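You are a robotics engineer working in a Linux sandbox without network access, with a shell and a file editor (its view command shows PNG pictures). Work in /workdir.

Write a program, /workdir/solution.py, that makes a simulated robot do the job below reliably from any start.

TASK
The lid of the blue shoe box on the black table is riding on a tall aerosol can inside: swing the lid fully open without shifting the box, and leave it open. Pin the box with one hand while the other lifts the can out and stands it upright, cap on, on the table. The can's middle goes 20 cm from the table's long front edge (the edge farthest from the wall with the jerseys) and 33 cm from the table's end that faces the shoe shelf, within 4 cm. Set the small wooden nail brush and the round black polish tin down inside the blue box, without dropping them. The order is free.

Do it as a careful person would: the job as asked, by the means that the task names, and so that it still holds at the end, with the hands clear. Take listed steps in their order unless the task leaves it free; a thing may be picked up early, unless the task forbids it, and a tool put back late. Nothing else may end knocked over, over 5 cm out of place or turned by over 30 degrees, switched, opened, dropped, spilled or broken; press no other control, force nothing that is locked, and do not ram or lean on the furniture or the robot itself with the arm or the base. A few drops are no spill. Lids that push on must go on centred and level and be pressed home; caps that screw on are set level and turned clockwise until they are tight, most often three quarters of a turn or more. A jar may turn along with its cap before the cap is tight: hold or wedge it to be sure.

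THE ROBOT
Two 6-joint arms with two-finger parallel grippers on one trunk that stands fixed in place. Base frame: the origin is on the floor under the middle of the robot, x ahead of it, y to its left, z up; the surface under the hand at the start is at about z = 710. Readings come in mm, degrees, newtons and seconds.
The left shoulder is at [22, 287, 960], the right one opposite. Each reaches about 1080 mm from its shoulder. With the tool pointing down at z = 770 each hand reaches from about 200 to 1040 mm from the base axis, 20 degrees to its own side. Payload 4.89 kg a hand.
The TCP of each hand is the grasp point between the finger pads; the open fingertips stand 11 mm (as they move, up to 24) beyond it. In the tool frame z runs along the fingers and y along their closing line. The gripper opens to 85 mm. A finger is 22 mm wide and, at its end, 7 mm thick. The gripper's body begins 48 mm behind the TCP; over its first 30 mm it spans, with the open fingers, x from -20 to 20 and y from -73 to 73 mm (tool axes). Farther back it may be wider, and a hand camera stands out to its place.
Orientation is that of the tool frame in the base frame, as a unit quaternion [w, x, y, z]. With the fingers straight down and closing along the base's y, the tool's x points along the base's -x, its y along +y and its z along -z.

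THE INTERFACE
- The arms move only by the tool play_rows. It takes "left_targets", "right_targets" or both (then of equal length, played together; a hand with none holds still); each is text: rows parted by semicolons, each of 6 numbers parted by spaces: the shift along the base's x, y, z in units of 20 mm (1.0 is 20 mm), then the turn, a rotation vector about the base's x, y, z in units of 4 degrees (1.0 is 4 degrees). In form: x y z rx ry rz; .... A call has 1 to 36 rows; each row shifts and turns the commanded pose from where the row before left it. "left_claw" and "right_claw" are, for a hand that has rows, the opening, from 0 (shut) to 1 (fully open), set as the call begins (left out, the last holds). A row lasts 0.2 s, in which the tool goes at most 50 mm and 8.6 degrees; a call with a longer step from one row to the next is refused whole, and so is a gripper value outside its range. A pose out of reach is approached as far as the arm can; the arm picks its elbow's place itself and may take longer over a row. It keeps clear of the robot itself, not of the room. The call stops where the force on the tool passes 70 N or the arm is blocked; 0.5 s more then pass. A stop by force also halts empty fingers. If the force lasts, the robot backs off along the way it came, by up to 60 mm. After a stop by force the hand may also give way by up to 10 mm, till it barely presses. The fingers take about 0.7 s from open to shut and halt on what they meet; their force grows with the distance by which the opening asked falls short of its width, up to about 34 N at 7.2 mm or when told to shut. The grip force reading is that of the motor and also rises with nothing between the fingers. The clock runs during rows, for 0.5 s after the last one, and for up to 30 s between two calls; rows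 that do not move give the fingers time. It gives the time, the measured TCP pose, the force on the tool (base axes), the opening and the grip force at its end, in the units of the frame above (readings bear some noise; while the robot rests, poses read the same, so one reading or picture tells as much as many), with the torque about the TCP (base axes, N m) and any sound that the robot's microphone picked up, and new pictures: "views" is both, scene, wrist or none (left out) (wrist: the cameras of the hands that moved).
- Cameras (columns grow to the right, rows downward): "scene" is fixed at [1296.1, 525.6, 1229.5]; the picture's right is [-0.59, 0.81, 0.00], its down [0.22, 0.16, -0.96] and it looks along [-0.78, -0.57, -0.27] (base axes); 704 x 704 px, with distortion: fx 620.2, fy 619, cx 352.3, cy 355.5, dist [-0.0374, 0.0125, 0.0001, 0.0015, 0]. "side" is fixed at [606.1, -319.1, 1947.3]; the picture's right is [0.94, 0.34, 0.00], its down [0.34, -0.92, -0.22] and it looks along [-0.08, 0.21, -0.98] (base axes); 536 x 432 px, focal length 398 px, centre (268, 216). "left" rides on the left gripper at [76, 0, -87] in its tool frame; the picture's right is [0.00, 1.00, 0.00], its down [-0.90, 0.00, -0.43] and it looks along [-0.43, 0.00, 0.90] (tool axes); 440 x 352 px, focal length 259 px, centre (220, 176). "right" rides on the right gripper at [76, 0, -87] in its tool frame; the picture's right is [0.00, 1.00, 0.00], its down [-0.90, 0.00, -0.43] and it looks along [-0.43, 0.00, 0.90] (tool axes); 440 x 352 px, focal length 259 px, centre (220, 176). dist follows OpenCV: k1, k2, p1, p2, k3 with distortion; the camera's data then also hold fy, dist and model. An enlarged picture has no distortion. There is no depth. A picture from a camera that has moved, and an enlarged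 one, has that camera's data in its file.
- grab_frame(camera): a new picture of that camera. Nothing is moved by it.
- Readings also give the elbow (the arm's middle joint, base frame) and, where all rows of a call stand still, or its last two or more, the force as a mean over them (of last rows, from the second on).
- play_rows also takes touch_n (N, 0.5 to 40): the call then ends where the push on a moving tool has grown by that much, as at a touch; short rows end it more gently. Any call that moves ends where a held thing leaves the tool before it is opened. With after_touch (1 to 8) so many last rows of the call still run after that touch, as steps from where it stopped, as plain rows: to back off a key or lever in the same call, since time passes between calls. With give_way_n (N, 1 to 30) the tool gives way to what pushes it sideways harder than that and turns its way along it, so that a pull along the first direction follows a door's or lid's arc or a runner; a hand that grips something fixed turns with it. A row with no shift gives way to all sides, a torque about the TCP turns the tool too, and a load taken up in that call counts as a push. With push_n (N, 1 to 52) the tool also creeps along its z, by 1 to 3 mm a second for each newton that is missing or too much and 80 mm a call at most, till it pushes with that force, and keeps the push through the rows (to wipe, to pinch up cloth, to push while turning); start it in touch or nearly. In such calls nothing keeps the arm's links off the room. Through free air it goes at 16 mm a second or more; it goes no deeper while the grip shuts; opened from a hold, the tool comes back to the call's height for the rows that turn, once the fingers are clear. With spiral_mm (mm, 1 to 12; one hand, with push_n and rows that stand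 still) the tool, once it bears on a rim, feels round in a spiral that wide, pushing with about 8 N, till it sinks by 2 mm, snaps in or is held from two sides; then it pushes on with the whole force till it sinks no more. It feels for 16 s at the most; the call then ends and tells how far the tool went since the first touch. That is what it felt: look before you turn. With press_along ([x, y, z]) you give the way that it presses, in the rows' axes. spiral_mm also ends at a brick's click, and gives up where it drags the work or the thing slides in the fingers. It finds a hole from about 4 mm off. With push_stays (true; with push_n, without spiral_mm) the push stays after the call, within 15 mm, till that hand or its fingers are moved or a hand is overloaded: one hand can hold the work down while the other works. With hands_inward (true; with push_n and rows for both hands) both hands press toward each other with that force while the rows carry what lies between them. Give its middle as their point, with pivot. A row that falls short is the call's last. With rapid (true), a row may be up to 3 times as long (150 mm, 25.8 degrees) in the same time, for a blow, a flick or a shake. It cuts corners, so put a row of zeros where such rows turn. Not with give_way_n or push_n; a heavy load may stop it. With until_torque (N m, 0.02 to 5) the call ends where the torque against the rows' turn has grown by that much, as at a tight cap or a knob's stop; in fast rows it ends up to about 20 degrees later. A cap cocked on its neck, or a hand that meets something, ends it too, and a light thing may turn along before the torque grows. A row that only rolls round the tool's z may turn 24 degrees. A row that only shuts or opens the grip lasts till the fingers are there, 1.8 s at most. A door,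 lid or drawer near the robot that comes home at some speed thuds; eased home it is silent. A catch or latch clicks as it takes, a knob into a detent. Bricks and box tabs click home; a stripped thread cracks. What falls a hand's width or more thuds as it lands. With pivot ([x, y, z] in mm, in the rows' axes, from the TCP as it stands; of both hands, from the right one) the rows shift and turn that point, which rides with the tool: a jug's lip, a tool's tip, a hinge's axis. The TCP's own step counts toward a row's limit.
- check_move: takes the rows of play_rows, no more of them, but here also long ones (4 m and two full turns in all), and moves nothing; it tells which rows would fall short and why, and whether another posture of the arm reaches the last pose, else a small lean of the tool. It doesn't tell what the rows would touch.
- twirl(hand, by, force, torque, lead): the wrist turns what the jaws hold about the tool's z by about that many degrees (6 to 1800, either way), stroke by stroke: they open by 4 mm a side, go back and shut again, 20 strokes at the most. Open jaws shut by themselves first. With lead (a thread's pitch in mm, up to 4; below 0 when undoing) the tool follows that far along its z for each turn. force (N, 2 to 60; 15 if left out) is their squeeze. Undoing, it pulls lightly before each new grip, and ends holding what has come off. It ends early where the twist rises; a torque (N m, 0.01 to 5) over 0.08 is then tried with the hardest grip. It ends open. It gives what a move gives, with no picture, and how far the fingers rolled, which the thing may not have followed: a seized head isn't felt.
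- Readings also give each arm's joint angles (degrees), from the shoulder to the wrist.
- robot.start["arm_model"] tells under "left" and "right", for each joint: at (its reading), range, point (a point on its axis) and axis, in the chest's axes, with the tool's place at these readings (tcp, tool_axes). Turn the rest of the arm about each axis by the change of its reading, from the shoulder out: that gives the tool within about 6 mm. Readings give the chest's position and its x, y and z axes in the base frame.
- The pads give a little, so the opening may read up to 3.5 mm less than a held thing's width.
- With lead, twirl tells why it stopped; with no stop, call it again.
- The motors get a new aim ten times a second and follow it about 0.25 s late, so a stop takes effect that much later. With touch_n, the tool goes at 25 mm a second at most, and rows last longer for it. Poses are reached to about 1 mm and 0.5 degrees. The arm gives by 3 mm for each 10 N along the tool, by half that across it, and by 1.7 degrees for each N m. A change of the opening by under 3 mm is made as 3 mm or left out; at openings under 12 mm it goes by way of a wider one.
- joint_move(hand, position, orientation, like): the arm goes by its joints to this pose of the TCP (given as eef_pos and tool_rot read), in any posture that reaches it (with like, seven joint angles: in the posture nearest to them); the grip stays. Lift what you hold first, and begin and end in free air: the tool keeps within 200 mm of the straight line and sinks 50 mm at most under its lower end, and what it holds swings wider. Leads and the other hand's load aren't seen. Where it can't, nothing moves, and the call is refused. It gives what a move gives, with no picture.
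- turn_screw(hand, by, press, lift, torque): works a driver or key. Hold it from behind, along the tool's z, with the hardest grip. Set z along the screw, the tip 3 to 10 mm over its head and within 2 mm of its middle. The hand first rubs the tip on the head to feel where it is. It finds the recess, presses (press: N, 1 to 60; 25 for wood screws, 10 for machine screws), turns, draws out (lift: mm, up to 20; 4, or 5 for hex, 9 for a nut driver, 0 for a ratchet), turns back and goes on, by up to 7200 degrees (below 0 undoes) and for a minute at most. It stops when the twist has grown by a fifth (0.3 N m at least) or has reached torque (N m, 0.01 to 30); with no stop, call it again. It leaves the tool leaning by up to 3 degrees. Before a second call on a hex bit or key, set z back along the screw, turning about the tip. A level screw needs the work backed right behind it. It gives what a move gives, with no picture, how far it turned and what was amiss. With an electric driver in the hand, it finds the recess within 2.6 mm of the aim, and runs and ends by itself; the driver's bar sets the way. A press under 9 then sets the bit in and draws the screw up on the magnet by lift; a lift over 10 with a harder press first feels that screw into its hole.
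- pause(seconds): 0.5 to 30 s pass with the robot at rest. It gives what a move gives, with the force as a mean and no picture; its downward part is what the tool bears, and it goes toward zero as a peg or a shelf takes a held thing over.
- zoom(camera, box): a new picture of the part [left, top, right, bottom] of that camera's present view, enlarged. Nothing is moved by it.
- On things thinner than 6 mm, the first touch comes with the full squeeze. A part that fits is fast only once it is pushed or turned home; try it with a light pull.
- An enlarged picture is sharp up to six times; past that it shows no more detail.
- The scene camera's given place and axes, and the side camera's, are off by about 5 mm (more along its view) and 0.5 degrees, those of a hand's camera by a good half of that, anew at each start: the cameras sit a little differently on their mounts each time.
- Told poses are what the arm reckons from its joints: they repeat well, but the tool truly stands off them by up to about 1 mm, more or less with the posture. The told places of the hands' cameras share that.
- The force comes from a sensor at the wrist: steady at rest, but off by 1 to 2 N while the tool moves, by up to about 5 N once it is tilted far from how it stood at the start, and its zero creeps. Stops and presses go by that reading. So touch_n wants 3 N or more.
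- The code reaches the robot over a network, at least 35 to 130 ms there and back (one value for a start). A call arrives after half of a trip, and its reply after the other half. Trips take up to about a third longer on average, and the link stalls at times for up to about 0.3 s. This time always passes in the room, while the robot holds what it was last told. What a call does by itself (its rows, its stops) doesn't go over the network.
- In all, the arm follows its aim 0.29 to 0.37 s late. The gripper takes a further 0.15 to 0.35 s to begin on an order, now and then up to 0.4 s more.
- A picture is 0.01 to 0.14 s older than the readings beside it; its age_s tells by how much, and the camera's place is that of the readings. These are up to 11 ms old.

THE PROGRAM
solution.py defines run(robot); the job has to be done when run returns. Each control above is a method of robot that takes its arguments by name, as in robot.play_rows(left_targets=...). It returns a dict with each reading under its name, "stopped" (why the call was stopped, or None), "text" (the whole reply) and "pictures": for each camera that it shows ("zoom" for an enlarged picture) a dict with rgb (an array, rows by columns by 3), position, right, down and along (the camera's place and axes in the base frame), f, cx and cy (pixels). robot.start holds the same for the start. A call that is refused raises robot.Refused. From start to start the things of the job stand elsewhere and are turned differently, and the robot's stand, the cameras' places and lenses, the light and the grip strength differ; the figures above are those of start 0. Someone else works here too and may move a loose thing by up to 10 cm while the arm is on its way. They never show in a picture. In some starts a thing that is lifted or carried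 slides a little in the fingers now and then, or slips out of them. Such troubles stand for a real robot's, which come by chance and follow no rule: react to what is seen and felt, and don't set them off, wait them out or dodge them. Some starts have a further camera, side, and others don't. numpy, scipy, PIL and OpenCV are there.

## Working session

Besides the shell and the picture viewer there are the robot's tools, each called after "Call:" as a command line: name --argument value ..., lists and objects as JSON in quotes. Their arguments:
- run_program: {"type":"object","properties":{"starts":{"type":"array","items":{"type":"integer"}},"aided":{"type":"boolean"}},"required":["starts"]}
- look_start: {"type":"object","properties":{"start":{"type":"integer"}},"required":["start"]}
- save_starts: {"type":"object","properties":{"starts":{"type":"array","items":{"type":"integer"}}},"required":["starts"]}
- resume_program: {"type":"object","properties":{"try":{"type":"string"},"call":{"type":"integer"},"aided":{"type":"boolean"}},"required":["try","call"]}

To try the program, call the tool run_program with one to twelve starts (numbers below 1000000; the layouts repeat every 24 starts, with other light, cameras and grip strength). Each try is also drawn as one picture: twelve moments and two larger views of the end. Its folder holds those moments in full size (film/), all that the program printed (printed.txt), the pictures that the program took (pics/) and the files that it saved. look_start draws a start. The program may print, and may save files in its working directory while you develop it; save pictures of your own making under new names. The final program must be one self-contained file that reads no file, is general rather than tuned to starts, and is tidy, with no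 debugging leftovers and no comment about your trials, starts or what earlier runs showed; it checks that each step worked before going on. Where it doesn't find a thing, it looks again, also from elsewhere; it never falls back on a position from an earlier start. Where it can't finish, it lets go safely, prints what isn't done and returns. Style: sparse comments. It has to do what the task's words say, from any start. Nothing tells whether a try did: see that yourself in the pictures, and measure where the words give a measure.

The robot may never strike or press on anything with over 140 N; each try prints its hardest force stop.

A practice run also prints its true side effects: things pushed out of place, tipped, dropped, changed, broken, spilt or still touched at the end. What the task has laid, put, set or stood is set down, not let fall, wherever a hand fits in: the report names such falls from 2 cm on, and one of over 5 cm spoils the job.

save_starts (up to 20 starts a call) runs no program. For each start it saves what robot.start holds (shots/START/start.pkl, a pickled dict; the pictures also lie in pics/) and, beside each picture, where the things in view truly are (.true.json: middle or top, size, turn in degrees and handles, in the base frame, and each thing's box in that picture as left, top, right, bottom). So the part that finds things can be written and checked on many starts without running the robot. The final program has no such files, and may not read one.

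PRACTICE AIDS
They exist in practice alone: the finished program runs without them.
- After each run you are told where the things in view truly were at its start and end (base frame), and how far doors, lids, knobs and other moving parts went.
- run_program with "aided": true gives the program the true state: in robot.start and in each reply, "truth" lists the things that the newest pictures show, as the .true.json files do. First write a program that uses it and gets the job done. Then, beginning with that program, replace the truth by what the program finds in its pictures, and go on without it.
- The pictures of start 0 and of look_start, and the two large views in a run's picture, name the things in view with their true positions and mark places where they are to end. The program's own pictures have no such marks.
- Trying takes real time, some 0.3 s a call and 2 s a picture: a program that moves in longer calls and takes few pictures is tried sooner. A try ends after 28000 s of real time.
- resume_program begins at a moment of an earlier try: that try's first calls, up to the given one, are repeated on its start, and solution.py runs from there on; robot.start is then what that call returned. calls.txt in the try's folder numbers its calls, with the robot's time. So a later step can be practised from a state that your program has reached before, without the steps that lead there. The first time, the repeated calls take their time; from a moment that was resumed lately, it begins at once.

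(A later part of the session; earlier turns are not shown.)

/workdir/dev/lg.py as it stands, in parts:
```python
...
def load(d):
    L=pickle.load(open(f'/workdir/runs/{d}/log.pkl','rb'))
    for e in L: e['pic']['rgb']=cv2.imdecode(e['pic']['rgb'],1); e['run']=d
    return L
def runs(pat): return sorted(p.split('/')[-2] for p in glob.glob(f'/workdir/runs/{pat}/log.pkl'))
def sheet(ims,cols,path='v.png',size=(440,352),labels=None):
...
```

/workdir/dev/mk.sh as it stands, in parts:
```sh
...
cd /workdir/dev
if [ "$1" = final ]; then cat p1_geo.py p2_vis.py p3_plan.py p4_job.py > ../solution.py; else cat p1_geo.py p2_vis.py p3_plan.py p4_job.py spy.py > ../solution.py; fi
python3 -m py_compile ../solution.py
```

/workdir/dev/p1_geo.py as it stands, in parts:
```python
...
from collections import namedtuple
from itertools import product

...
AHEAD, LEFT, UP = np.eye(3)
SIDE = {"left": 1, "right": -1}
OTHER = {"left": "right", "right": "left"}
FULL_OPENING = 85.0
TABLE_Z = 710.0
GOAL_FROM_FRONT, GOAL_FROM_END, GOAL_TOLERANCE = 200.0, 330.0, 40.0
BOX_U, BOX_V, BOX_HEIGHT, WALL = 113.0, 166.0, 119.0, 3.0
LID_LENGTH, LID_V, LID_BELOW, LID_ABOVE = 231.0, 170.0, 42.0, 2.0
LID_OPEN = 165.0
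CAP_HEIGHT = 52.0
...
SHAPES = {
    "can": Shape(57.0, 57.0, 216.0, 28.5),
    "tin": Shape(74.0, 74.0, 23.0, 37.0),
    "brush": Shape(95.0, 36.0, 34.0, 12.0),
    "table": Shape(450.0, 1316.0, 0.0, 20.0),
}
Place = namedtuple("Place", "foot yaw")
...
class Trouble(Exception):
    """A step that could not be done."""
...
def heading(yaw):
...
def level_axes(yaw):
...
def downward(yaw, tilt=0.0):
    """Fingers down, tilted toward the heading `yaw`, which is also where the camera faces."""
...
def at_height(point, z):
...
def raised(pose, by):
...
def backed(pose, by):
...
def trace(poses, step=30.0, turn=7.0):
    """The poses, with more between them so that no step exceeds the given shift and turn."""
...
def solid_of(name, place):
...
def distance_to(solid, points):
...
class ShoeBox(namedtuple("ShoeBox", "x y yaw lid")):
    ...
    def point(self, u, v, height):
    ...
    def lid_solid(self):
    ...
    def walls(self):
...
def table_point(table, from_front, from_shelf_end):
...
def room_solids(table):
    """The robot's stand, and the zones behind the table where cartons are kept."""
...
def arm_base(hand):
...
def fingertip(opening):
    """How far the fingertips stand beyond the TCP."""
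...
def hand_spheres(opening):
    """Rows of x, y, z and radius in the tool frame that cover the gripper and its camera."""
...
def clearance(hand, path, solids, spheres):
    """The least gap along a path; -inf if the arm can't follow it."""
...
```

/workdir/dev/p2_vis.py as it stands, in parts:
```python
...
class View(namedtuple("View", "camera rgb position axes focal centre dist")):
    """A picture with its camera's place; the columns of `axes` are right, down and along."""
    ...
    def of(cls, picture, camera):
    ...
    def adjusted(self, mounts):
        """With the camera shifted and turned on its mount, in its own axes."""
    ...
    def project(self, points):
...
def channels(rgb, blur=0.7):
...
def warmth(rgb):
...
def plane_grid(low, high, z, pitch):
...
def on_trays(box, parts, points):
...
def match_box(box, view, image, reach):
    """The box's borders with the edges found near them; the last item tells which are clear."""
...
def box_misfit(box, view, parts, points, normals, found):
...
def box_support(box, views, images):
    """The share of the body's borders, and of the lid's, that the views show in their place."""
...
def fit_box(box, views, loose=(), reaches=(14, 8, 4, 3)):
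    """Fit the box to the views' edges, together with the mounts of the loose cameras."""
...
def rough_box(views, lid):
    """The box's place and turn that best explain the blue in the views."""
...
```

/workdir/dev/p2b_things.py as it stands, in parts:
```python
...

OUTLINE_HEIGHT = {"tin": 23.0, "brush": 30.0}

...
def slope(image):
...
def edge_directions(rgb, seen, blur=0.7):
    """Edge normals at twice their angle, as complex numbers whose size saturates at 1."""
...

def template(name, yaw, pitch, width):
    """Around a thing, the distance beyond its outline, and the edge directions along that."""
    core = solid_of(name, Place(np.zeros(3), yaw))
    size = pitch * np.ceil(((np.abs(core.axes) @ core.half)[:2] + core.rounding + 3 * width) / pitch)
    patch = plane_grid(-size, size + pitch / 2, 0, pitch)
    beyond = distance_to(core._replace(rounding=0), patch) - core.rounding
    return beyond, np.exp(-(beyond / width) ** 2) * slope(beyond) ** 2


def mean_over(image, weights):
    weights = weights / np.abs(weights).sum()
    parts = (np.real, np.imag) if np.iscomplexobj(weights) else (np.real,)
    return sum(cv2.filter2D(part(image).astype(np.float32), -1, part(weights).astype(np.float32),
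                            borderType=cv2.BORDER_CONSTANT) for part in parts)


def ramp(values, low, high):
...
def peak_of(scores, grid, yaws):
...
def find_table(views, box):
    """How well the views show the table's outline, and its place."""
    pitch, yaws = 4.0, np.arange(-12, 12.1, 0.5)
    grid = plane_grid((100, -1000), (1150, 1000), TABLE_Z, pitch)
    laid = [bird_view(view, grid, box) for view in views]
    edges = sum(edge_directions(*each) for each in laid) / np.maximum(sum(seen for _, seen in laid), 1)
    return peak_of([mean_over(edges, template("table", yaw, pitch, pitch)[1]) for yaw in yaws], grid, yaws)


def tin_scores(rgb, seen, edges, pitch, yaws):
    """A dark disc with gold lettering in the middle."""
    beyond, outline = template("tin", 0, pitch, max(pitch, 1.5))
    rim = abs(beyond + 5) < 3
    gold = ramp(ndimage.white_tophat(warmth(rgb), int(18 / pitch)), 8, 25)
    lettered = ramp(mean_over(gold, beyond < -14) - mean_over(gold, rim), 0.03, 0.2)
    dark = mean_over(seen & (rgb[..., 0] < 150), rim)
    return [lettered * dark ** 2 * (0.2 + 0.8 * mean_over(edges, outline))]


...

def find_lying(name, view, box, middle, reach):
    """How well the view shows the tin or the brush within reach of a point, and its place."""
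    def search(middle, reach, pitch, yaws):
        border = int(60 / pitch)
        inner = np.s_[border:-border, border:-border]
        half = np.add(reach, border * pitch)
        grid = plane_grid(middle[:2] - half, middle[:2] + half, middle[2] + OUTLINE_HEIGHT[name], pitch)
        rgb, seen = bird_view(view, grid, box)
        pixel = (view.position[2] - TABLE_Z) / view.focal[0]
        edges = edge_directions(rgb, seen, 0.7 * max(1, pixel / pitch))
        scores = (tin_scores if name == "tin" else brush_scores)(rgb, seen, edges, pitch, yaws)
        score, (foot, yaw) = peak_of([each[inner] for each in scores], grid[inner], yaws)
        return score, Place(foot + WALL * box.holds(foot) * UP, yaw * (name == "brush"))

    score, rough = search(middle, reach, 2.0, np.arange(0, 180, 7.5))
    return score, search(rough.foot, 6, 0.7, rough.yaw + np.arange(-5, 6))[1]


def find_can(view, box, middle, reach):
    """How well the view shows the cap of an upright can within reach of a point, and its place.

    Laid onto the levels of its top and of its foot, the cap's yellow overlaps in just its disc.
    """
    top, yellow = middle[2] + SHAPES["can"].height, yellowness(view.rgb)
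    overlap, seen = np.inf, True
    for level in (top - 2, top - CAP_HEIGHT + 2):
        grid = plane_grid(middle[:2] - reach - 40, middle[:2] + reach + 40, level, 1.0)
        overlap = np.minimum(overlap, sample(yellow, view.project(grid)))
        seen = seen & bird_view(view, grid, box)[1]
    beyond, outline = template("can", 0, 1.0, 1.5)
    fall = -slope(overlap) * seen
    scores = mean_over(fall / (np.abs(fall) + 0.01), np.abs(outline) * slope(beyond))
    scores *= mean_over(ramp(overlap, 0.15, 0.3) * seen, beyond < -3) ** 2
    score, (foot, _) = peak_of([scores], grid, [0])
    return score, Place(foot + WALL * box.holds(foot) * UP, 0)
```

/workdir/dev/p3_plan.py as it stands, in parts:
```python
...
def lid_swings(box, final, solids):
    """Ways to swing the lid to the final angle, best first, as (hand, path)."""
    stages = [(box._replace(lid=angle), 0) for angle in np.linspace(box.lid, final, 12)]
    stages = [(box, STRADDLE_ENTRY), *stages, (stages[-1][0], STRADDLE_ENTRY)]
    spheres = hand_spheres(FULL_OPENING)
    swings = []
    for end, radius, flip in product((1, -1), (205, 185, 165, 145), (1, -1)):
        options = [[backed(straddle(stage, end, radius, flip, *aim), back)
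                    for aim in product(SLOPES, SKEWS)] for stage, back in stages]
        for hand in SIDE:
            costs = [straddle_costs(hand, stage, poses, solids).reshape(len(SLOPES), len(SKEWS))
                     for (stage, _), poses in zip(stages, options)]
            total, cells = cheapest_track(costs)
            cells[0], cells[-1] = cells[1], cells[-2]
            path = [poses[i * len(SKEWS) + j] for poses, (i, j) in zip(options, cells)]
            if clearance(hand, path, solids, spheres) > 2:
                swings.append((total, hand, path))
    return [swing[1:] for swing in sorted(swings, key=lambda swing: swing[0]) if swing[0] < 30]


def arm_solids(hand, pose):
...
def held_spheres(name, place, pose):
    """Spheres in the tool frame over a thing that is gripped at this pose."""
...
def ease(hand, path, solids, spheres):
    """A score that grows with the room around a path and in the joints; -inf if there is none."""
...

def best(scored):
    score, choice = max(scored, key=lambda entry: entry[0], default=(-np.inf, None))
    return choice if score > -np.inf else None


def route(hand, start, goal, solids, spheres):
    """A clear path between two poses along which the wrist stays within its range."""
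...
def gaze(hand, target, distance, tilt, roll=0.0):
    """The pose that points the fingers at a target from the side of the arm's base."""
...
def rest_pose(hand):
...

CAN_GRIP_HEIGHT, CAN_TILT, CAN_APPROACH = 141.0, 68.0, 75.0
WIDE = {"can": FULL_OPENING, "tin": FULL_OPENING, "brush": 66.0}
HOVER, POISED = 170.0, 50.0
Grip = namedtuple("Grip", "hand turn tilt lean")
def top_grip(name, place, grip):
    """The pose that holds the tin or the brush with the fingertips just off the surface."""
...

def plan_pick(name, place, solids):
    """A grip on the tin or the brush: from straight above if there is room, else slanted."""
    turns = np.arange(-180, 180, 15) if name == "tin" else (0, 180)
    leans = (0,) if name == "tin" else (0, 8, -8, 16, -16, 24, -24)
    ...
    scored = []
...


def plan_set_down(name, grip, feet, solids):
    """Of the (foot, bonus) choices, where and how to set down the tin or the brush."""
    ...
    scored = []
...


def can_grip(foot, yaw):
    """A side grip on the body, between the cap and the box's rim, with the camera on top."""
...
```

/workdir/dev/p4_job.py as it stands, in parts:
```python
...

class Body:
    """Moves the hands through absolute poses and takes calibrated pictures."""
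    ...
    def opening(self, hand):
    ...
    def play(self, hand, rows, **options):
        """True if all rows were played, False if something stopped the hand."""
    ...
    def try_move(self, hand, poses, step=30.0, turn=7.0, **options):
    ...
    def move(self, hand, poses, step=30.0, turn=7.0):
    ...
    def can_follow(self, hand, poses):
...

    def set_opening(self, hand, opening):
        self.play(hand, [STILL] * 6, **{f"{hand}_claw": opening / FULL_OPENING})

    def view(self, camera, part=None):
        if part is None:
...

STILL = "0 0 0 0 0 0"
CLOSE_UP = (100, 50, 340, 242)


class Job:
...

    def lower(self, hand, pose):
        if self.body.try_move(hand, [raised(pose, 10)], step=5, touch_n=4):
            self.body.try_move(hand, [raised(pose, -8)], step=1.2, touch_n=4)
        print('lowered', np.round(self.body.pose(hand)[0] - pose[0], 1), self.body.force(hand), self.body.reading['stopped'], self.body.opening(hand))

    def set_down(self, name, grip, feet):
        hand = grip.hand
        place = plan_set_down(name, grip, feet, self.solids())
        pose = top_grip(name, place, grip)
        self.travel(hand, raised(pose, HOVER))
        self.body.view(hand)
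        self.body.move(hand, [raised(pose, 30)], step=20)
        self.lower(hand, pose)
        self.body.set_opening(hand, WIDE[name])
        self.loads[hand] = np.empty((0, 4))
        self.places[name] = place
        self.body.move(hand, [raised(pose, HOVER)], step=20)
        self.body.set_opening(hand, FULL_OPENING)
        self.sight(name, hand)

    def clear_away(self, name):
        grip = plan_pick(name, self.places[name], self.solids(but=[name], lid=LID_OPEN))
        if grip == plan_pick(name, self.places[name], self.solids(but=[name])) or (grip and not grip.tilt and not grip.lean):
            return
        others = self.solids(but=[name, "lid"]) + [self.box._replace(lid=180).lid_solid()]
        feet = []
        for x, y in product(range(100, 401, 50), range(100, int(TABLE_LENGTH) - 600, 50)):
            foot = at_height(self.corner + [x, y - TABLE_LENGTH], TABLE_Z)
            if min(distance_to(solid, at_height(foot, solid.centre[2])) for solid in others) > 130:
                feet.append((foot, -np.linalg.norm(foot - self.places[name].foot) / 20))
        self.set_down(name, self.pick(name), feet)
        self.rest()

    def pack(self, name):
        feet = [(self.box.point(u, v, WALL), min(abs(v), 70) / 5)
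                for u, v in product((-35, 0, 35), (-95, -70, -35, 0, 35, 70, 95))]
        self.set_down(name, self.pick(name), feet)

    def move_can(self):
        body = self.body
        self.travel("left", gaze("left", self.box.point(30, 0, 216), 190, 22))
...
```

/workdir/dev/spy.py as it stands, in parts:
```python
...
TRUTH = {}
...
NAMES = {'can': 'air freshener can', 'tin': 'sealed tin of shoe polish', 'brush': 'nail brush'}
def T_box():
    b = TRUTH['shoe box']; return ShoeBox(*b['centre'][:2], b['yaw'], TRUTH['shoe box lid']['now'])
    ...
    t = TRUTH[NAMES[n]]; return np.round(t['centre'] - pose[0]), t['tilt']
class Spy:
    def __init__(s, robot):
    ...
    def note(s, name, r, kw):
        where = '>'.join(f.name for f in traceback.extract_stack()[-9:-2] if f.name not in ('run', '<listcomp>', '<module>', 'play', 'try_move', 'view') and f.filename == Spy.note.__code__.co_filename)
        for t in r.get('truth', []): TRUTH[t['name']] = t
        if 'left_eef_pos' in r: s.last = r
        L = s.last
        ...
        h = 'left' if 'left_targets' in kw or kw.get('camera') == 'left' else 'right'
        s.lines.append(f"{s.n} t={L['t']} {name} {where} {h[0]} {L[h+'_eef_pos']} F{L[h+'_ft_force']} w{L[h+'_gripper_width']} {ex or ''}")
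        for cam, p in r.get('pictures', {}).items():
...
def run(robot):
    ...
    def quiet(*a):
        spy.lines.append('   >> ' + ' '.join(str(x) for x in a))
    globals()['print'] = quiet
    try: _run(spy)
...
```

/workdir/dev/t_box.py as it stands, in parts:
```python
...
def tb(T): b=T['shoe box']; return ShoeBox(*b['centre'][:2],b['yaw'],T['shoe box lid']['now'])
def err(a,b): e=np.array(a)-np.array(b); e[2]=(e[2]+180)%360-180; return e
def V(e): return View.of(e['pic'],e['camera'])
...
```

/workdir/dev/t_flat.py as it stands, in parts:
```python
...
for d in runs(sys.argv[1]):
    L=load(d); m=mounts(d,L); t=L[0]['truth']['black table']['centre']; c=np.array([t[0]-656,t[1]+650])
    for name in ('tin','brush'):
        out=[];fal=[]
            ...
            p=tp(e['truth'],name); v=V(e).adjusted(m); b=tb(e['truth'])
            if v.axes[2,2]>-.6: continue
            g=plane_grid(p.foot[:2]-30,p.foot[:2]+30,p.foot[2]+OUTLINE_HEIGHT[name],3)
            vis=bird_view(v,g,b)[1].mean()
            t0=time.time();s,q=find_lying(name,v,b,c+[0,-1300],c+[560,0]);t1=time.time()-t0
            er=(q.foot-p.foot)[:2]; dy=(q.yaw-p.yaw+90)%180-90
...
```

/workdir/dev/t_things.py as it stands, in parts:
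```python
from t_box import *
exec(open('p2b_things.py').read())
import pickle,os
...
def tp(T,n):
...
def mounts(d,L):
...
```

View /workdir/dev/v.png

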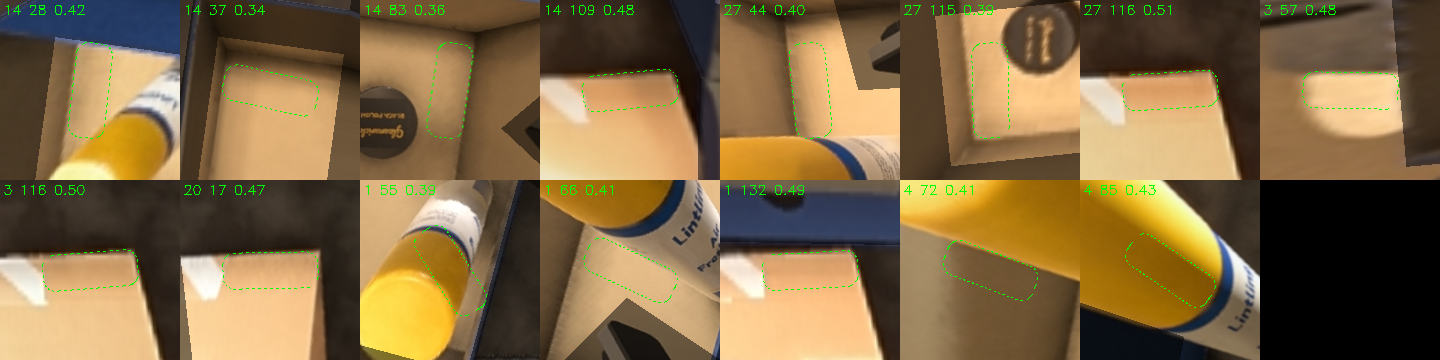

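```bash
cd /workdir/dev; python3 - <<'E'
s=open('p2b_things.py').read()
a=s.index('def template'); b=s.index('def mean_over')
s=s[:a]+'''def template(name, yaw, pitch, width):
    """Around a thing, the distance beyond its outline, a band along that, and the way outward."""
    core = solid_of(name, Place(np.zeros(3), yaw))
    size = pitch * np.ceil(((np.abs(core.axes) @ core.half)[:2] + core.rounding + 3 * width) / pitch)
    patch = plane_grid(-size, size + pitch / 2, 0, pitch)
    beyond = distance_to(core._replace(rounding=0), patch) - core.rounding
    return beyond, np.exp(-(beyond / width) ** 2), slope(beyond)


'''+s[b:]
s=s.replace('''    return peak_of([mean_over(edges, template("table", yaw, pitch, pitch)[1]) for yaw in yaws], grid, yaws)
''','''    templates = (template("table", yaw, pitch, pitch) for yaw in yaws)
    return peak_of([mean_over(edges, band * outward ** 2) for _, band, outward in templates], grid, yaws)
''')
a=s.index('def tin_scores'); b=s.index('def find_lying')
s=s[:a]+'''def tin_scores(rgb, seen, pitch, blur, yaws):
    """A dark disc with gold lettering in the middle."""
    beyond, band, outward = template("tin", 0, pitch, max(pitch, 1.5))
    rim = abs(beyond + 5) < 3
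    gold = ramp(ndimage.white_tophat(warmth(rgb), int(18 / pitch)), 8, 25)
    lettered = ramp(mean_over(gold, beyond < -14) - mean_over(gold, rim), 0.03, 0.2)
    dark = mean_over(seen & (rgb[..., 0] < 150), rim)
    edged = mean_over(edge_directions(rgb, seen, blur), band * outward ** 2)
    return [lettered * dark ** 2 * (0.2 + 0.8 * edged)]


def brush_scores(rgb, seen, pitch, blur, yaws):
    """A wooden block that is redder than its ground on all four sides."""
    red, green, _ = channels(rgb, blur)
    fall = -slope(red - green) * seen
    fall /= np.abs(fall) + 1.0 / blur
    wood = ramp(warmth(rgb), 25, 45)
    scores = []
    for yaw in yaws:
        beyond, band, outward = template("brush", yaw, pitch, 2.5)
        side = np.round((np.angle(outward, deg=True) - yaw) / 90) % 4
        edged = np.min([mean_over(fall, band * outward * (side == k)) for k in range(4)], 0)
        scores.append(edged * mean_over(wood, beyond < -3) ** 3)
    return scores


'''+s[b:]
s=s.replace('''        pixel = (view.position[2] - TABLE_Z) / view.focal[0]
        edges = edge_directions(rgb, seen, 0.7 * max(1, pixel / pitch))
        scores = (tin_scores if name == "tin" else brush_scores)(rgb, seen, edges, pitch, yaws)
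''','''        blur = 0.7 * max(1, (view.position[2] - TABLE_Z) / view.focal[0] / pitch)
        scores = (tin_scores if name == "tin" else brush_scores)(rgb, seen, pitch, blur, yaws)
''')
s=s.replace('''    beyond, outline = template("can", 0, 1.0, 1.5)''','''    beyond, band, outward = template("can", 0, 1.0, 1.5)''').replace('np.abs(outline) * slope(beyond))','band * outward)')
open('p2b_things.py','w').write(s)
s=open('t_flat.py').read()
s=s.replace("c=np.array([t[0]-656,t[1]+650])","c=np.array([t[0]-656+275,t[1],710])").replace("c+[0,-1300],c+[560,0]","c,np.array([275,650])").replace("for name in ('tin','brush')","for name in sys.argv[2:]")
open('t_flat.py','w').write(s)
E
time python3 t_flat.py '009*[147]' brush
```

```text
009_start1 brush 2.52 0:0.77/h605/8.3/4 4:0.77/h647/8.1/-2 10:0.66/h488/8.9/-1 12:0.57/h515/7.1/-1 17:0.75/h489/7.7/0 19:0.69/h517/5.7/2 22:0.84/h286/4.8/2 25:0.76/h165/6.0/-0 40:0.85/h284/4.4/4 46:0.68/h647/5.6/2 51:0.81/h647/6.1/1 85:0.67/h646/7.7/-1 108:0.81/h646/6.4/1 110:0.86/h285/4.3/-1 113:0.84/h165/6.5/-1 128:0.78/h287/1.7/-0B 131:0.68/h644/2.4/4B 132:0.71/h646/2.5/6B 
    FALSE 8:0.57 50:0.43 55:0.37 66:0.29! 79:0.28
009_start14 brush 2.66 0:0.69/h625/9.5/-0 19:0.70/h516/8.3/-0 24:0.64/h645/4.4/-3 29:0.58/h645/4.4/-3 37:0.16/h351/12.1/22 63:0.62/h647/4.5/2 86:0.62/h646/4.6/-0 88:0.76/h269/5.6/0 91:0.79/h160/1.2/4 105:0.83/h287/1.8/1B 108:0.59/h648/8.5/-2B 109:0.74/h646/5.5/-1B 
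    FALSE 4:0.64! 8:0.48 10:0.52 12:0.38 17:0.66! 28:0.41 33:0.50! 44:0.21 57:0.25 65:0.26 83:0.29
009_start21 brush 2.45 0:0.70/h656/7.3/3 4:0.68/h646/7.4/0 8:0.32/h522/5.9/-9 17:0.62/h490/4.0/-6 19:0.50/h518/2.2/1 29:0.77/h649/6.7/-4 
    FALSE 10:0.41 12:0.23 33:0.46! 37:0.33
009_start27 brush 2.82 0:0.69/h640/6.0/-5 4:0.67/h652/8.0/-3 17:0.61/h494/7.1/1 29:0.68/h652/8.8/-4 37:0.20/h358/6.3/-11 63:0.67/h652/8.8/-4 65:0.33/h281/4.3/3 86:0.66/h652/8.1/-6 88:0.85/h290/1.8/1 91:0.26/h170/7.2/-12 94:0.80/h291/2.9/0 97:0.72/h170/4.2/3 112:0.78/h294/2.3/0B 
    FALSE 12:0.32 19:0.21 28:0.24 33:0.53! 44:0.42! 83:0.28 115:0.37! 116:0.61
009_start4 brush 3.12 0:0.74/h622/6.4/2 4:0.81/h645/4.8/-2 10:0.49/h487/10.0/-0 12:0.56/h514/16.6/-2 46:0.75/h275/6.4/-0 52:0.81/h644/3.7/-2 57:0.80/h644/4.2/-0 91:0.63/h645/6.9/-0 93:0.74/h273/6.4/0 114:0.80/h645/5.4/0 116:0.73/h282/5.1/0 119:0.74/h162/1.7/-4 135:0.78/h285/2.8/-0B 138:0.76/h645/1.9/0B 
    FALSE 8:0.22 17:0.30 19:0.27 22:0.43 61:0.23 72:0.26! 85:0.25 139:0.25
real	6m21.062s
user	6m33.918s
sys	0m0.849s
```

```bash
cd /workdir/dev; python3 - <<'E'
s=open('p2b_things.py').read()
s=s.replace('''    """A wooden block that is redder than its ground on all four sides."""
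    red, green, _ = channels(rgb, blur)
    fall = -slope(red - green) * seen
    fall /= np.abs(fall) + 1.0 / blur
    wood = ramp(warmth(rgb), 25, 45)
''','''    """A wooden block that is warmer in colour than its ground on all four sides."""
    warm = warmth(rgb)
    fall = -slope(ndimage.gaussian_filter(warm, 1.5 / pitch)) / pitch * seen
    fall /= np.abs(fall) + 3
    wood = ramp(warm, 25, 45)
''')
open('p2b_things.py','w').write(s)
s=open('t_flat.py').read()
s=s.replace("            if v.axes[2,2]>-.6: continue\n","""            near=np.linalg.norm(np.array(e['reading'][e['camera']+'_eef_pos'][:2])-p.foot[:2])<120 and v.position[2]<1050
            if not (near or (e['camera']=='right' and (e['n']==4 or e['n']>=L[-3]['n']))): continue
""").replace("find_lying(name,v,b,c,np.array([275,650]))","find_lying(name,v,b,*((p.foot,130) if near else (c,np.array([275,650]))))")
open('t_flat.py','w').write(s)
E
time python3 t_flat.py '00[79]*' brush
```

```text
007_start3 brush 2.89 4:0.59/h649/6.1/-3 94:0.72/h288/1.1/0 97:0.67/h166/2.3/1 112:0.54/h290/1.6/0B 116:0.24/h648/3.6/10B 
    FALSE 
009_start1 brush 2.85 4:0.52/h647/8.0/-2 22:0.72/h286/4.0/2 25:0.72/h165/5.6/0 40:0.71/h284/1.3/1 110:0.72/h285/1.9/1 113:0.68/h165/6.4/3 128:0.55/h287/1.5/0B 132:0.46/h646/1.2/4B 
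    FALSE 
009_start14 brush 2.83 4:0.43/h646/3.6/-8 88:0.65/h269/1.2/-3 91:0.62/h160/0.5/-2 105:0.59/h287/1.8/1B 109:0.44/h646/2.8/0B 
    FALSE 
009_start20 brush 2.65 4:0.54/h648/4.6/3 22:0.68/h273/1.0/4 25:0.63/h164/1.4/4 39:0.73/h286/0.9/0 109:0.73/h284/1.0/1 112:0.73/h166/1.8/0 127:0.52/h289/1.3/0B 131:0.50/h648/0.9/1B 
    FALSE 
009_start21 brush 2.5 4:0.65/h646/5.4/1 37:0.27/h352/3.4/-10 
    FALSE 
009_start27 brush 2.88 4:0.53/h652/6.0/-2 88:0.73/h290/1.9/1 91:0.23/h170/7.3/-12 94:0.71/h291/2.5/0 97:0.65/h170/3.7/1 112:0.51/h294/2.3/0B 
    FALSE 116:0.26
009_start4 brush 2.71 4:0.57/h645/6.4/2 116:0.74/h282/1.6/-0 119:0.68/h162/1.7/-2 135:0.50/h285/3.1/-0B 
    FALSE 
real	1m2.217s
user	1m3.557s
sys	0m0.194s
```

```bash
cd /workdir/dev; python3 - <<'E'
s=open('p2b_things.py').read()
s=s.replace('"brush": 30.0}','"brush": 32.0}')
open('p2b_things.py','w').write(s)

s=open('p2_vis.py').read()
s+='''

def refit_box(box, views):
    """The box near its last place, with its lid at whatever angle, and the views' support."""
    images = [warmth(view.rgb) for view in views]
    lid = max(range(15, 172, 2), key=lambda lid: box_support(box._replace(lid=lid), views, images)[1])
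    return fit_box(box._replace(lid=lid), views, reaches=(8, 4, 3))[:2]
'''
open('p2_vis.py','w').write(s)

s=open('p3_plan.py').read()
s=s.replace('CAN_GRIP_HEIGHT, CAN_TILT, CAN_APPROACH = 141.0, 68.0, 75.0','CAN_GRIP_HEIGHT, CAN_APPROACH = 141.0, 75.0')
a=s.index('def plan_pick'); b=s.index('def plan_set_down')
s=s[:a]+'''def rate_pick(name, place, grip, solids):
    spheres = hand_spheres(WIDE[name])
    pose = top_grip(name, place, grip)
    path = trace([backed(pose, HOVER), pose], 20)
    score = ease(grip.hand, path, solids, spheres)
    if score > -np.inf:
        score += 2 * min(clearance(grip.hand, path, solids, spheres), 12)
    score -= abs(grip.tilt) + abs(grip.lean) + pose[1][0, 0]
    return score - np.linalg.norm(pose[0] - arm_base(grip.hand)) / 20


def plan_pick(name, place, solids):
    """A grip on the tin or the brush: from straight above if there is room, else slanted."""
    turns = np.arange(-180, 180, 15) if name == "tin" else (0, 180)
    leans = (0,) if name == "tin" else (0, 8, -8, 16, -16, 24, -24)
    grips = map(Grip._make, product(SIDE, turns, (0, 15, -15, 30, -30), leans))
    return best((rate_pick(name, place, grip, solids), grip) for grip in grips)


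'''+s[b:]
a=s.index('def can_grip')
s=s[:a]+'''def can_grip(foot, yaw, tilt):
    """A side grip on the body, between the cap and the box's rim, with the camera on top."""
    return foot + CAN_GRIP_HEIGHT * UP, downward(yaw, tilt) @ level_axes(180)


def pin_poses(box, can_foot, solids):
    """Where the right hand's shut fingers can bear down on the rim, away from the can, best first."""
    rim_u, rim_v = BOX_U - WALL / 2, BOX_V - WALL / 2
    spots = [(u, s * rim_v, 90) for u in (-60, 0, 60) for s in (1, -1)]
    spots += [(rim_u, v, 0) for v in (-135, 135)]
    scored = []
    for (u, v, across), turn in product(spots, (0, 180)):
        tip = box.point(u, v, BOX_HEIGHT)
        pose = tip + fingertip(0) * UP, downward(box.yaw + across + turn)
        score = ease("right", trace([raised(pose, 120), pose]), solids, hand_spheres(0))
        score += min(np.linalg.norm((tip - can_foot)[:2]), 200) / 5 - (tip[1] - can_foot[1]) / 10
        scored.append((score, pose))
    return ranked(scored)


def plan_can(can, goal, solids):
    """The left hand's poses to take the can and to stand it, and the height to carry it at."""
    spheres = hand_spheres(FULL_OPENING)
    palm = spheres[spheres[:, 3] > 10]

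    def rated(foot, tilt):
        for yaw in range(-150, 151, 15):
            pose = can_grip(foot, yaw, tilt)
            path = trace([backed(pose, CAN_APPROACH), pose, raised(pose, 150)], 20)
            if clearance("left", path, solids, spheres) > 2:
                yield ease("left", path, solids, palm), yaw, pose

    def room(foot):
        axis = foot + np.linspace(0, 300, 31)[:, None] * UP
        return min(distance_to(solid, axis).min() for solid in solids) - SHAPES["can"].rounding

    feet = [goal] + [goal + by * heading(yaw) for by in (8, 16, 24) for yaw in range(0, 360, 30)]
    foot = max(feet, key=lambda foot: min(room(foot), 18) - np.linalg.norm(foot - goal) / 4)
    pairs = ranked((a + b - abs(take - stand) / 30 + tilt, (start, end)) for tilt in (68, 58)
                   for (a, take, start), (b, stand, end) in product(rated(can.foot, tilt), rated(foot, tilt))
                   if abs(take - stand) < 170)
    for (start, end), lift in product(pairs[:60], (160, 210, 260)):
        loaded = np.vstack([spheres, held_spheres("can", can, start)])
        path = trace([raised(start, lift), raised(end, lift)], 15, 5)
        if clearance("left", path, solids, loaded) > min(10, room(foot) - 2):
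            return start, end, lift
    return None
'''
s=s.replace('''def best(scored):
    score, choice = max(scored, key=lambda entry: entry[0], default=(-np.inf, None))
    return choice if score > -np.inf else None
''','''def ranked(scored):
    """Of (score, choice) pairs, the choices that are possible, best first."""
    return [choice for score, choice in sorted(scored, key=lambda entry: -entry[0]) if score > -np.inf]


def best(scored):
    return next(iter(ranked(scored)), None)
''')
s=s.replace('''            if clearance(hand, path, solids, spheres) > 2:
                swings.append((total, hand, path))
    return [swing[1:] for swing in sorted(swings, key=lambda swing: swing[0]) if swing[0] < 30]
''','''            if total < 30 and clearance(hand, path, solids, spheres) > 2:
                swings.append((-total, (hand, path)))
    return ranked(swings)
''')
open('p3_plan.py','w').write(s)

s=open('p4_job.py').read()
a=s.index('    def view(self')
s=s[:a]+'''    def lower(self, hand, pose):
        """Go down until something bears the hand or its load; how far above the pose that was."""
        if self.try_move(hand, [raised(pose, 10)], step=5, touch_n=4):
            self.try_move(hand, [raised(pose, -8)], step=1.2, touch_n=4)
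        return self.pose(hand)[0][2] - pose[0][2]

    def view(self, camera):
        picture = self.robot.grab_frame(camera=camera)["pictures"][camera]
        return View.of(picture, camera).adjusted(self.mounts)


# ---------------------------------------------------------------- the job

SMALL_THINGS = ("tin", "brush")
SURE = {"can": 0.2, "tin": 0.35, "brush": 0.35, "table": 0.3, "box": 0.5}
ATTEMPTS = 4
Load = namedtuple("Load", "name spheres taken_at")


class Job:
    def __init__(self, robot):
        self.body = Body(robot)
        self.troubles = (Trouble, robot.Refused)
        self.box = None
        self.table = None
        self.places = {}
        self.loads = {}

    # Getting about

    def solids(self, *left_out):
        parts = {name: [solid_of(name, place)] for name, place in self.places.items()}
        parts.update(room=room_solids(self.table), walls=self.box.walls(), lid=[self.box.lid_solid()])
        return [solid for name, part in parts.items() if name not in left_out for solid in part]

    def way_to(self, hand, goal):
        solids = self.solids() + arm_solids(OTHER[hand], self.body.pose(OTHER[hand]))
        spheres = hand_spheres(self.body.opening(hand))
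        if hand in self.loads:
            spheres = np.vstack([spheres, self.loads[hand].spheres])
        return route(hand, self.body.pose(hand), goal, solids, spheres)

    def travel(self, hand, goal):
        way = self.way_to(hand, goal)
        if way is None:
            raise Trouble(f"no clear way for the {hand} hand")
        self.body.move(hand, way[1:])

    def rest(self, *hands):
        for hand in hands or SIDE:
            if np.linalg.norm(self.body.pose(hand)[0] - rest_pose(hand)[0]) > 10:
                self.travel(hand, rest_pose(hand))

    # Looking

    def survey(self):
        """Find the box and the table, and from views of the box how the hand cameras sit."""
        body = self.body
        views = [View.of(body.robot.start["pictures"][hand], hand) for hand in SIDE]
        for shift in (0 * UP, 100 * AHEAD, 80 * UP):
            for hand in SIDE:
                position, axes = rest_pose(hand)
                body.move(hand, [(position + shift, axes)])
            views += [body.view(hand) for hand in SIDE]
            box = rough_box([*views, body.view("scene")], LID_ON_CAN)
            box, support, _ = fit_box(box, views, list(SIDE))
            score, table = find_table(views[2:], box)
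            print("survey", box, support, score, table)
            if support.min() > SURE["box"] and score > SURE["table"]:
                break
        else:
            raise Trouble("the box on its table is nowhere to be seen")
        self.box, self.table = box, table
        overviews = views[2:]
        for hand in SIDE:
            for roll in (-90, 0, 90):
                way = self.way_to(hand, gaze(hand, box.point(0, 0, BOX_HEIGHT), 340, 22, roll))
                if way and body.try_move(hand, way[1:]):
                    views.append(body.view(hand))
            self.rest(hand)
        self.box, support, body.mounts = fit_box(box, views, list(SIDE))
        _, self.table = find_table([view.adjusted(body.mounts) for view in overviews], self.box)
        print("surveyed", self.box, support, self.table)

    def look_at_box(self):
        """Find the box anew; returns how far it is from where it was."""
        views = [self.body.view(hand) for hand in SIDE]
        box, support = refit_box(self.box, views)
        print("box", box, support)
        if support.min() < SURE["box"]:
            self.rest()
            views = [self.body.view(hand) for hand in SIDE]
            box, support = refit_box(rough_box([*views, self.body.view("scene")], self.box.lid), views)
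            print("box again", box, support)
        if support.min() < SURE["box"]:
            raise Trouble("the box is not clearly seen")
        before, self.box = self.box, box
        return max(np.linalg.norm(box.point(0, v, 0) - before.point(0, v, 0)) for v in (BOX_V, -BOX_V))

    def look(self, name, hand, middle, reach=130):
        """Look for a thing around a point and note its place; False if it isn't seen."""
        view = self.body.view(hand)
        if name == "can":
            score, place = find_can(view, self.box, middle, reach)
        else:
            score, place = find_lying(name, view, self.box, middle, reach)
        print("look", name, round(score, 2), place)
        if score < SURE[name]:
            return False
        near = self.places.get(name, place).yaw
        self.places[name] = place._replace(yaw=near + (place.yaw - near + 90) % 180 - 90)
        return True

    def search(self, name):
        """Look over the whole table, then from closer by into the box and spot by spot."""
        self.rest()
        depth, length, *_ = SHAPES["table"]
        reach = np.array([depth / 2 + 60, length / 2])
        hands = ("left", "right") if name == "can" else ("right", "left")
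        if any(self.look(name, hand, table_point(self.table, *reach), reach) for hand in hands):
            return
        spots = [self.box.point(0, v, 0) for v in (-70, 70)]
        spots += [table_point(self.table, x, y) for y in range(1150, 0, -200) for x in (130, 370)]
        for spot in spots:
            hand = "left" if spot[1] > 0 else "right"
            self.rest(OTHER[hand])
            way = self.way_to(hand, gaze(hand, spot, 280 + SHAPES[name].height / 2, 12))
            if way and self.body.try_move(hand, way[1:]) and self.look(name, hand, spot, 220):
                return self.rest()
        raise Trouble(f"the {name} is nowhere to be seen")

    # Handling things

    def grasp(self, name, hand, pose):
        self.body.set_opening(hand, 0)
        self.loads[hand] = Load(name, held_spheres(name, self.places.pop(name), pose), pose)
        self.check_hold(hand)

    def holds(self, hand):
        return hand in self.loads and abs(self.body.opening(hand) - SHAPES[self.loads[hand].name].width) < 6

    def check_hold(self, hand):
        if not self.holds(hand):
            raise Trouble(f"the {self.loads[hand].name} is not in the fingers")

    def set_down(self, hand, pose):
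        """Lower the load until it is borne, and let go."""
        self.check_hold(hand)
        self.body.move(hand, [raised(pose, 40)], step=20)
        early = self.body.lower(hand, pose)
        print("lowered", early)
        self.check_hold(hand)
        self.body.set_opening(hand, WIDE[self.loads.pop(hand).name])

    def close_in(self, name, grip):
        """Bring the open fingers around the tin or the brush; False if it isn't where it was."""
        body, hand = self.body, grip.hand

        def aim(distance):
            return backed(top_grip(name, self.places[name], grip), distance)

        def still_there():
            before = self.places[name]
            if not self.look(name, hand, before.foot):
                return None
            now = self.places[name]
            return (np.linalg.norm(now.foot - before.foot) < 15 and abs(now.yaw - before.yaw) < 12
                    and rate_pick(name, now, grip, self.solids(name)) > -np.inf)

        self.rest(OTHER[hand])
        self.travel(hand, aim(HOVER))
        there = still_there()
        if there is None:
            self.search(name)
        if not there:
            return False
        hover = aim(HOVER)
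        body.set_opening(hand, WIDE[name])
        body.move(hand, [hover, aim(POISED)])
        if still_there():
            body.try_move(hand, [aim(POISED - 10), aim(0)], step=5, touch_n=6)
            if np.linalg.norm(body.pose(hand)[0] - aim(0)[0]) < 4:
                return True
        body.move(hand, [backed(body.pose(hand), POISED), hover])
        return False

    def pick(self, name):
        for _ in range(2 * ATTEMPTS):
            grip = plan_pick(name, self.places[name], self.solids(name))
            print("pick", name, grip)
            if grip is None:
                raise Trouble(f"no room to take the {name}")
            if self.close_in(name, grip):
                pose = top_grip(name, self.places[name], grip)
                self.grasp(name, grip.hand, pose)
                self.body.move(grip.hand, [raised(pose, 8), backed(pose, HOVER)], step=20)
                self.check_hold(grip.hand)
                return grip
        raise Trouble(f"the fingers did not get around the {name}")

    def bring(self, name, feet):
        """Take the tin or the brush to the best of the (foot, bonus) choices."""
        grip = self.pick(name)
        hand = grip.hand
        place = plan_set_down(name, grip, feet, self.solids())
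        if place is None:
            raise Trouble(f"no room to set the {name} down")
        pose = top_grip(name, place, grip)
        self.travel(hand, raised(pose, HOVER))
        self.set_down(hand, pose)
        self.body.move(hand, [raised(pose, HOVER)], step=20)
        self.body.set_opening(hand, FULL_OPENING)
        if not self.look(name, hand, place.foot):
            self.search(name)

    def pin_box(self, pose):
        body = self.body
        self.travel("right", raised(pose, 120))
        body.set_opening("right", 0)
        body.move("right", [raised(pose, 15)])
        early = body.lower("right", pose)
        print("pin", early)
        if abs(early) > 6:
            raise Trouble("the fingers missed the rim of the box")
        body.play("right", [STILL] * 8, push_n=7, push_stays=True)

    def plan_can(self, pin):
        return plan_can(self.places["can"], self.goal(), self.solids("can") + arm_solids("right", pin))

    def goal(self):
        return table_point(self.table, GOAL_FROM_FRONT, GOAL_FROM_END)

    # The steps

    def clear_away(self, name):
        """Move a thing aside if the open lid would come down over it or close to it."""
        def gap(solid, foot):
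            return distance_to(solid, at_height(foot, solid.centre[2]))

        self.search(name)
        cover, now = self.box._replace(lid=180).lid_solid(), self.places[name].foot
        if gap(cover, now) > 100:
            return
        feet = [table_point(self.table, x, y) for x in range(100, 401, 50) for y in range(600, 1220, 50)]
        room = [min(gap(solid, foot) for solid in [cover, *self.solids(name, "lid")]) for foot in feet]
        self.bring(name, [(foot, min(free, 180) / 5 - np.linalg.norm(foot - now) / 20)
                          for foot, free in zip(feet, room) if free > 110])

    def open_lid(self):
        for name in SMALL_THINGS:
            self.clear_away(name)
        self.rest()
        for hand, path in lid_swings(self.box, LID_OPEN - 4, self.solids("lid")):
            way = self.way_to(hand, path[0])
            if way and self.body.can_follow(hand, way[1:] + path[1:]):
                break
        else:
            raise Trouble("no way to reach the lid")
        self.body.move(hand, way[1:])
        if self.look_at_box() > 8:
            raise Trouble("the box has been moved")
        self.body.move(hand, path[1:], step=12, turn=4)
        self.box = self.box._replace(lid=LID_OPEN)
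        self.rest()
        self.look_at_box()

    def move_can(self):
        body = self.body
        self.search("can")
        pins = pin_poses(self.box, self.places["can"].foot, self.solids("walls"))
        pin = next(filter(self.plan_can, pins), None)
        if pin is None:
            raise Trouble("no way to take the can")
        self.pin_box(pin)
        for _ in range(ATTEMPTS):
            before, plan = self.places["can"].foot, self.plan_can(pin)
            if plan is None:
                raise Trouble("no way to take the can")
            start, end, lift = plan
            self.travel("left", backed(start, CAN_APPROACH))
            if not self.look("can", "left", before):
                raise Trouble("the can is not where it was")
            shift = self.places["can"].foot - before
            if np.linalg.norm(shift) < 8:
                break
        else:
            raise Trouble("the can does not keep still")
        start = start[0] + shift, start[1]
        body.move("left", [backed(start, CAN_APPROACH - 10), start], step=12)
        self.grasp("can", "left", start)
        body.move("left", [raised(start, 10), raised(start, lift)], step=20)
        self.check_hold("left")
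        body.move("left", [raised(end, lift)], step=20)
        self.set_down("left", end)
        body.move("left", [backed(body.pose("left"), CAN_APPROACH)], step=12)
        if not self.look("can", "left", self.goal()):
            raise Trouble("the can does not stand where it was set")
        body.move("right", [raised(pin, 120)])
        body.set_opening("right", FULL_OPENING)

    def pack(self, name):
        self.search(name)
        if not self.box.holds(self.places[name].foot):
            self.bring(name, [(self.box.point(u, v, WALL), min(abs(v), 70) / 5)
                              for u, v in product((-35, 0, 35), (-95, -70, -35, 0, 35, 70, 95))])

    def recover(self):
        """Put back what is still held, open both hands and draw them clear."""
        body = self.body
        for hand in SIDE:
            if self.holds(hand):
                pose = self.loads[hand].taken_at
                self.travel(hand, raised(pose, HOVER))
                self.set_down(hand, pose)
            if self.loads.pop(hand, None):
                body.set_opening(hand, FULL_OPENING)
            if body.pose(hand)[0][2] < TABLE_Z + 400:
                body.try_move(hand, [backed(body.pose(hand), CAN_APPROACH)], step=12)
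            body.set_opening(hand, FULL_OPENING)
        self.rest()
        self.look_at_box()

    def undone(self):
        """What the latest sightings leave to be done, as words and the step that does it."""
        steps = {}
        if self.box.lid < LID_OPEN - 8:
            steps["the lid is not fully open"] = self.open_lid
        can = self.places.get("can")
        if can is None or np.linalg.norm(can.foot - self.goal()) > GOAL_TOLERANCE - 8:
            steps["the can does not stand in its place"] = self.move_can
        for name in SMALL_THINGS:
            if name not in self.places or not self.box.holds(self.places[name].foot):
                steps[f"the {name} is not in the box"] = partial(self.pack, name)
        return steps

    def run(self):
        self.survey()
        for words in self.undone():
            for _ in range(ATTEMPTS):
                step = self.undone().get(words)
                if step is None:
                    break
                try:
                    step()
                except self.troubles as trouble:
                    print(f"Trying again, as {trouble}.")
                    self.recover()
        self.rest()
        self.look_at_box()
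        self.look("can", "left", self.goal())
        for words in self.undone():
            print(f"Not done: {words}.")


def run(robot):
    Job(robot).run()
'''
s=s.replace('''class Body:''','''STILL = "0 0 0 0 0 0"


class Body:''')
s=s.replace('''    def set_opening(self, hand, opening):
        self.play(''','''    def set_opening(self, hand, opening):
        if abs(self.opening(hand) - opening) > 1:
            self.play(''')
open('p4_job.py','w').write(s)

s=open('p1_geo.py').read()
s=s.replace('from itertools import product','from functools import partial\nfrom itertools import product').replace('LID_OPEN = 165.0','LID_ON_CAN, LID_OPEN = 33.0, 165.0')
open('p1_geo.py','w').write(s)

s=open('spy.py').read()
a=s.index('def T_box'); b=s.index('class Spy')
s=s[:a]+'''np.set_printoptions(precision=1, suppress=True, legacy='1.21')
def T_all():
    o = {n: (tuple(int(x) for x in TRUTH[k]['centre']), int(TRUTH[k].get('yaw', 0)), int(TRUTH[k].get('tilt', 0))) for n, k in {**NAMES, 'box': 'shoe box'}.items() if k in TRUTH and 'centre' in TRUTH[k]}
    if 'shoe box lid' in TRUTH: o['lid'] = TRUTH['shoe box lid']['now']
    return o
'''+s[b:]
s=s.replace("        for t in r.get('truth', []): TRUTH[t['name']] = t\n","        old = T_all()\n        for t in r.get('truth', []): TRUTH[t['name']] = t\n        ch = {k: v for k, v in T_all().items() if old.get(k) != v}\n").replace("""{ex or ''}")""","""{ex or ''} {ch or ''}")""")
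s=s.replace("""        spy.lines.append('   >> ' + ' '.join(str(x) for x in a))
""","""        line = re.sub(r'(\\.\\d\\d)\\d+', r'\\1', ' '.join(str(x) for x in a))
        spy.lines.append('   >> ' + line)
        if line[0].isupper(): builtins.print(line)
""").replace("extract_stack()[-9:-2]","extract_stack()[-12:-2]").replace("'<listcomp>', ","'<listcomp>', '<genexpr>', 'move', ")
open('spy.py','w').write(s)
E
sed -i 's/p2_vis.py/p2_vis.py p2b_things.py/g' mk.sh; ./mk.sh
python3 - <<'E'
from t_things import *
for d in runs('00[79]*'):
    L=load(d); m=mounts(d,L)
    E=[e for e in L if e['where']=='swing_lid' and e['camera'] in SIDE]
    for pr in (E[:2],E[2:4],[e for e in L[-4:] if e['camera'] in SIDE and e['where']=='']):
        if len(pr)<2: continue
        t0=time.time(); b,s=refit_box(tb(L[0]['truth']),[V(e).adjusted(m) for e in pr]); print(d,err(b,tb(pr[-1]['truth'])),np.round(s*100),round(time.time()-t0,1),end=' | ')
    E=[e for e in L if e['where']=='move_can>sight' and not e['zoom']][1:2]
    for e in E:
        p=tp(e['truth'],'can'); s,q=find_can(V(e).adjusted(m),tb(e['truth']),p.foot,130); print(round(s,2),q.foot-p.foot,end='')
    print()
E
```

```text
007_start3 [ 1.9 -3.5 -0.2 -0.2] [74. 78.] 0.3 | 007_start3 [ 3.  -0.5 -0.1  1.9] [74. 81.] 0.3 | 007_start3 [ 3.5 -0.3 -0.1  2.1] [80. 80.] 0.3 | 0.69 [-2.  1. -3.]
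009_start1 [-1.9 -0.8  0.   0.1] [85. 82.] 0.3 | 009_start1 [-0.7 -1.6 -0.4 -0.5] [78. 76.] 0.3 | 009_start1 [-0.8 -1.5 -0.5 -0.2] [82. 76.] 0.3 | 0.74 [ 1.  0. -3.]
009_start14 [-373.8 -229.6 -100.    33.1] [86. 76.] 0.3 | 009_start14 [ 0.4  1.7 -0.4  1.1] [89. 76.] 0.3 | 009_start14 [ 0.6  1.8 -0.4  0.9] [89. 74.] 0.3 | 0.38 [ 2.  2. -3.]
009_start20 [-0.2 -1.9 -0.6 -0.2] [92. 91.] 0.3 | 009_start20 [  -1.3   -0.4   -0.4 -142.6] [94. 51.] 0.3 | 009_start20 [  -0.9   -0.7   -0.4 -144.1] [93. 51.] 0.3 | 0.72 [0. 1. 0.]
009_start21 [-3.8 -1.6  1.   0.4] [72. 56.] 0.3 | 009_start21 [   1.6    0.5    0.1 -155.4] [49. 71.] 0.3 | 
009_start27 [-0.2 -1.4 -0.2  0.2] [80. 83.] 0.3 | 009_start27 [3.5 0.5 0.  1.9] [81. 80.] 0.3 | 009_start27 [3.8 0.4 0.1 1.8] [80. 80.] 0.3 | 0.26 [-1.  3. -3.]
009_start4 [-1.5  0.6 -0.4  0. ] [84. 56.] 0.3 | 009_start4 [  -0.9    0.5    0.2 -161.2] [66. 54.] 0.3 | 009_start4 [  -0.8    0.8   -0.1 -162.9] [67. 75.] 0.3 | 0.63 [ 3.  4. -3.]
```

```bash
cd /workdir/dev; python3 - <<'E'
s=open('spy.py').read()
s=s.replace("for t in r.get('truth', []): TRUTH[t['name']] = t\n        ch","for t in r.get('truth', []):\n            if t['name'] != 'shoe box' or abs(t['size'][0] - 226) < 2: TRUTH[t['name']] = t\n        ch")
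open('spy.py','w').write(s)
s=open('lg.py').read()
s=s.replace("    return L\n","""    good=None
    for e in L:
        b=e['truth'].get('shoe box')
        if b and abs(b['size'][0]-226)<2: good=b
        elif good: e['truth']['shoe box']=good
    return L
""")
open('lg.py','w').write(s)
E
python3 - <<'E'
from t_things import *
ims=[]
for d in ('009_start20','009_start21','009_start4'):
    L=load(d); m=mounts(d,L)
    E=[e for e in L if e['where']=='swing_lid' and e['camera'] in SIDE][2:4]
    vs=[V(e).adjusted(m) for e in E]; b=tb(E[1]['truth']); im=[warmth(v.rgb) for v in vs]
    print(d,b,[(l,int(100*box_support(b._replace(lid=l),vs,im)[1])) for l in (15,21,33,90,155,161,163,165,167)])
    for v,w in zip(vs,im):
        *mt,clear=match_box(b,v,w,5); good=clear&(abs(box_misfit(b,v,*mt))<2.5); px=v.project(on_trays(b,mt[0],mt[1])); r=v.rgb.copy()
        for p,g in zip(px,good): cv2.circle(r,tuple(int(round(x)) for x in p),1,(0,255,0) if g else (255,0,0),-1)
        ims.append(r)
sheet(ims[1::2]+ims[::2],3)
E
```

```text
009_start20 ShoeBox(x=648.0, y=40.0, yaw=154.0, lid=165.0) [(15, 66), (21, 49), (33, 43), (90, 16), (155, 19), (161, 35), (163, 34), (165, 43), (167, 36)]
009_start21 ShoeBox(x=673.0, y=-72.0, yaw=-80.0, lid=165.0) [(15, 69), (21, 56), (33, 48), (90, 12), (155, 10), (161, 18), (163, 34), (165, 60), (167, 33)]
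009_start4 ShoeBox(x=696.0, y=77.0, yaw=79.0, lid=165.0) [(15, 63), (21, 50), (33, 43), (90, 4), (155, 11), (161, 15), (163, 34), (165, 57), (167, 33)]
```

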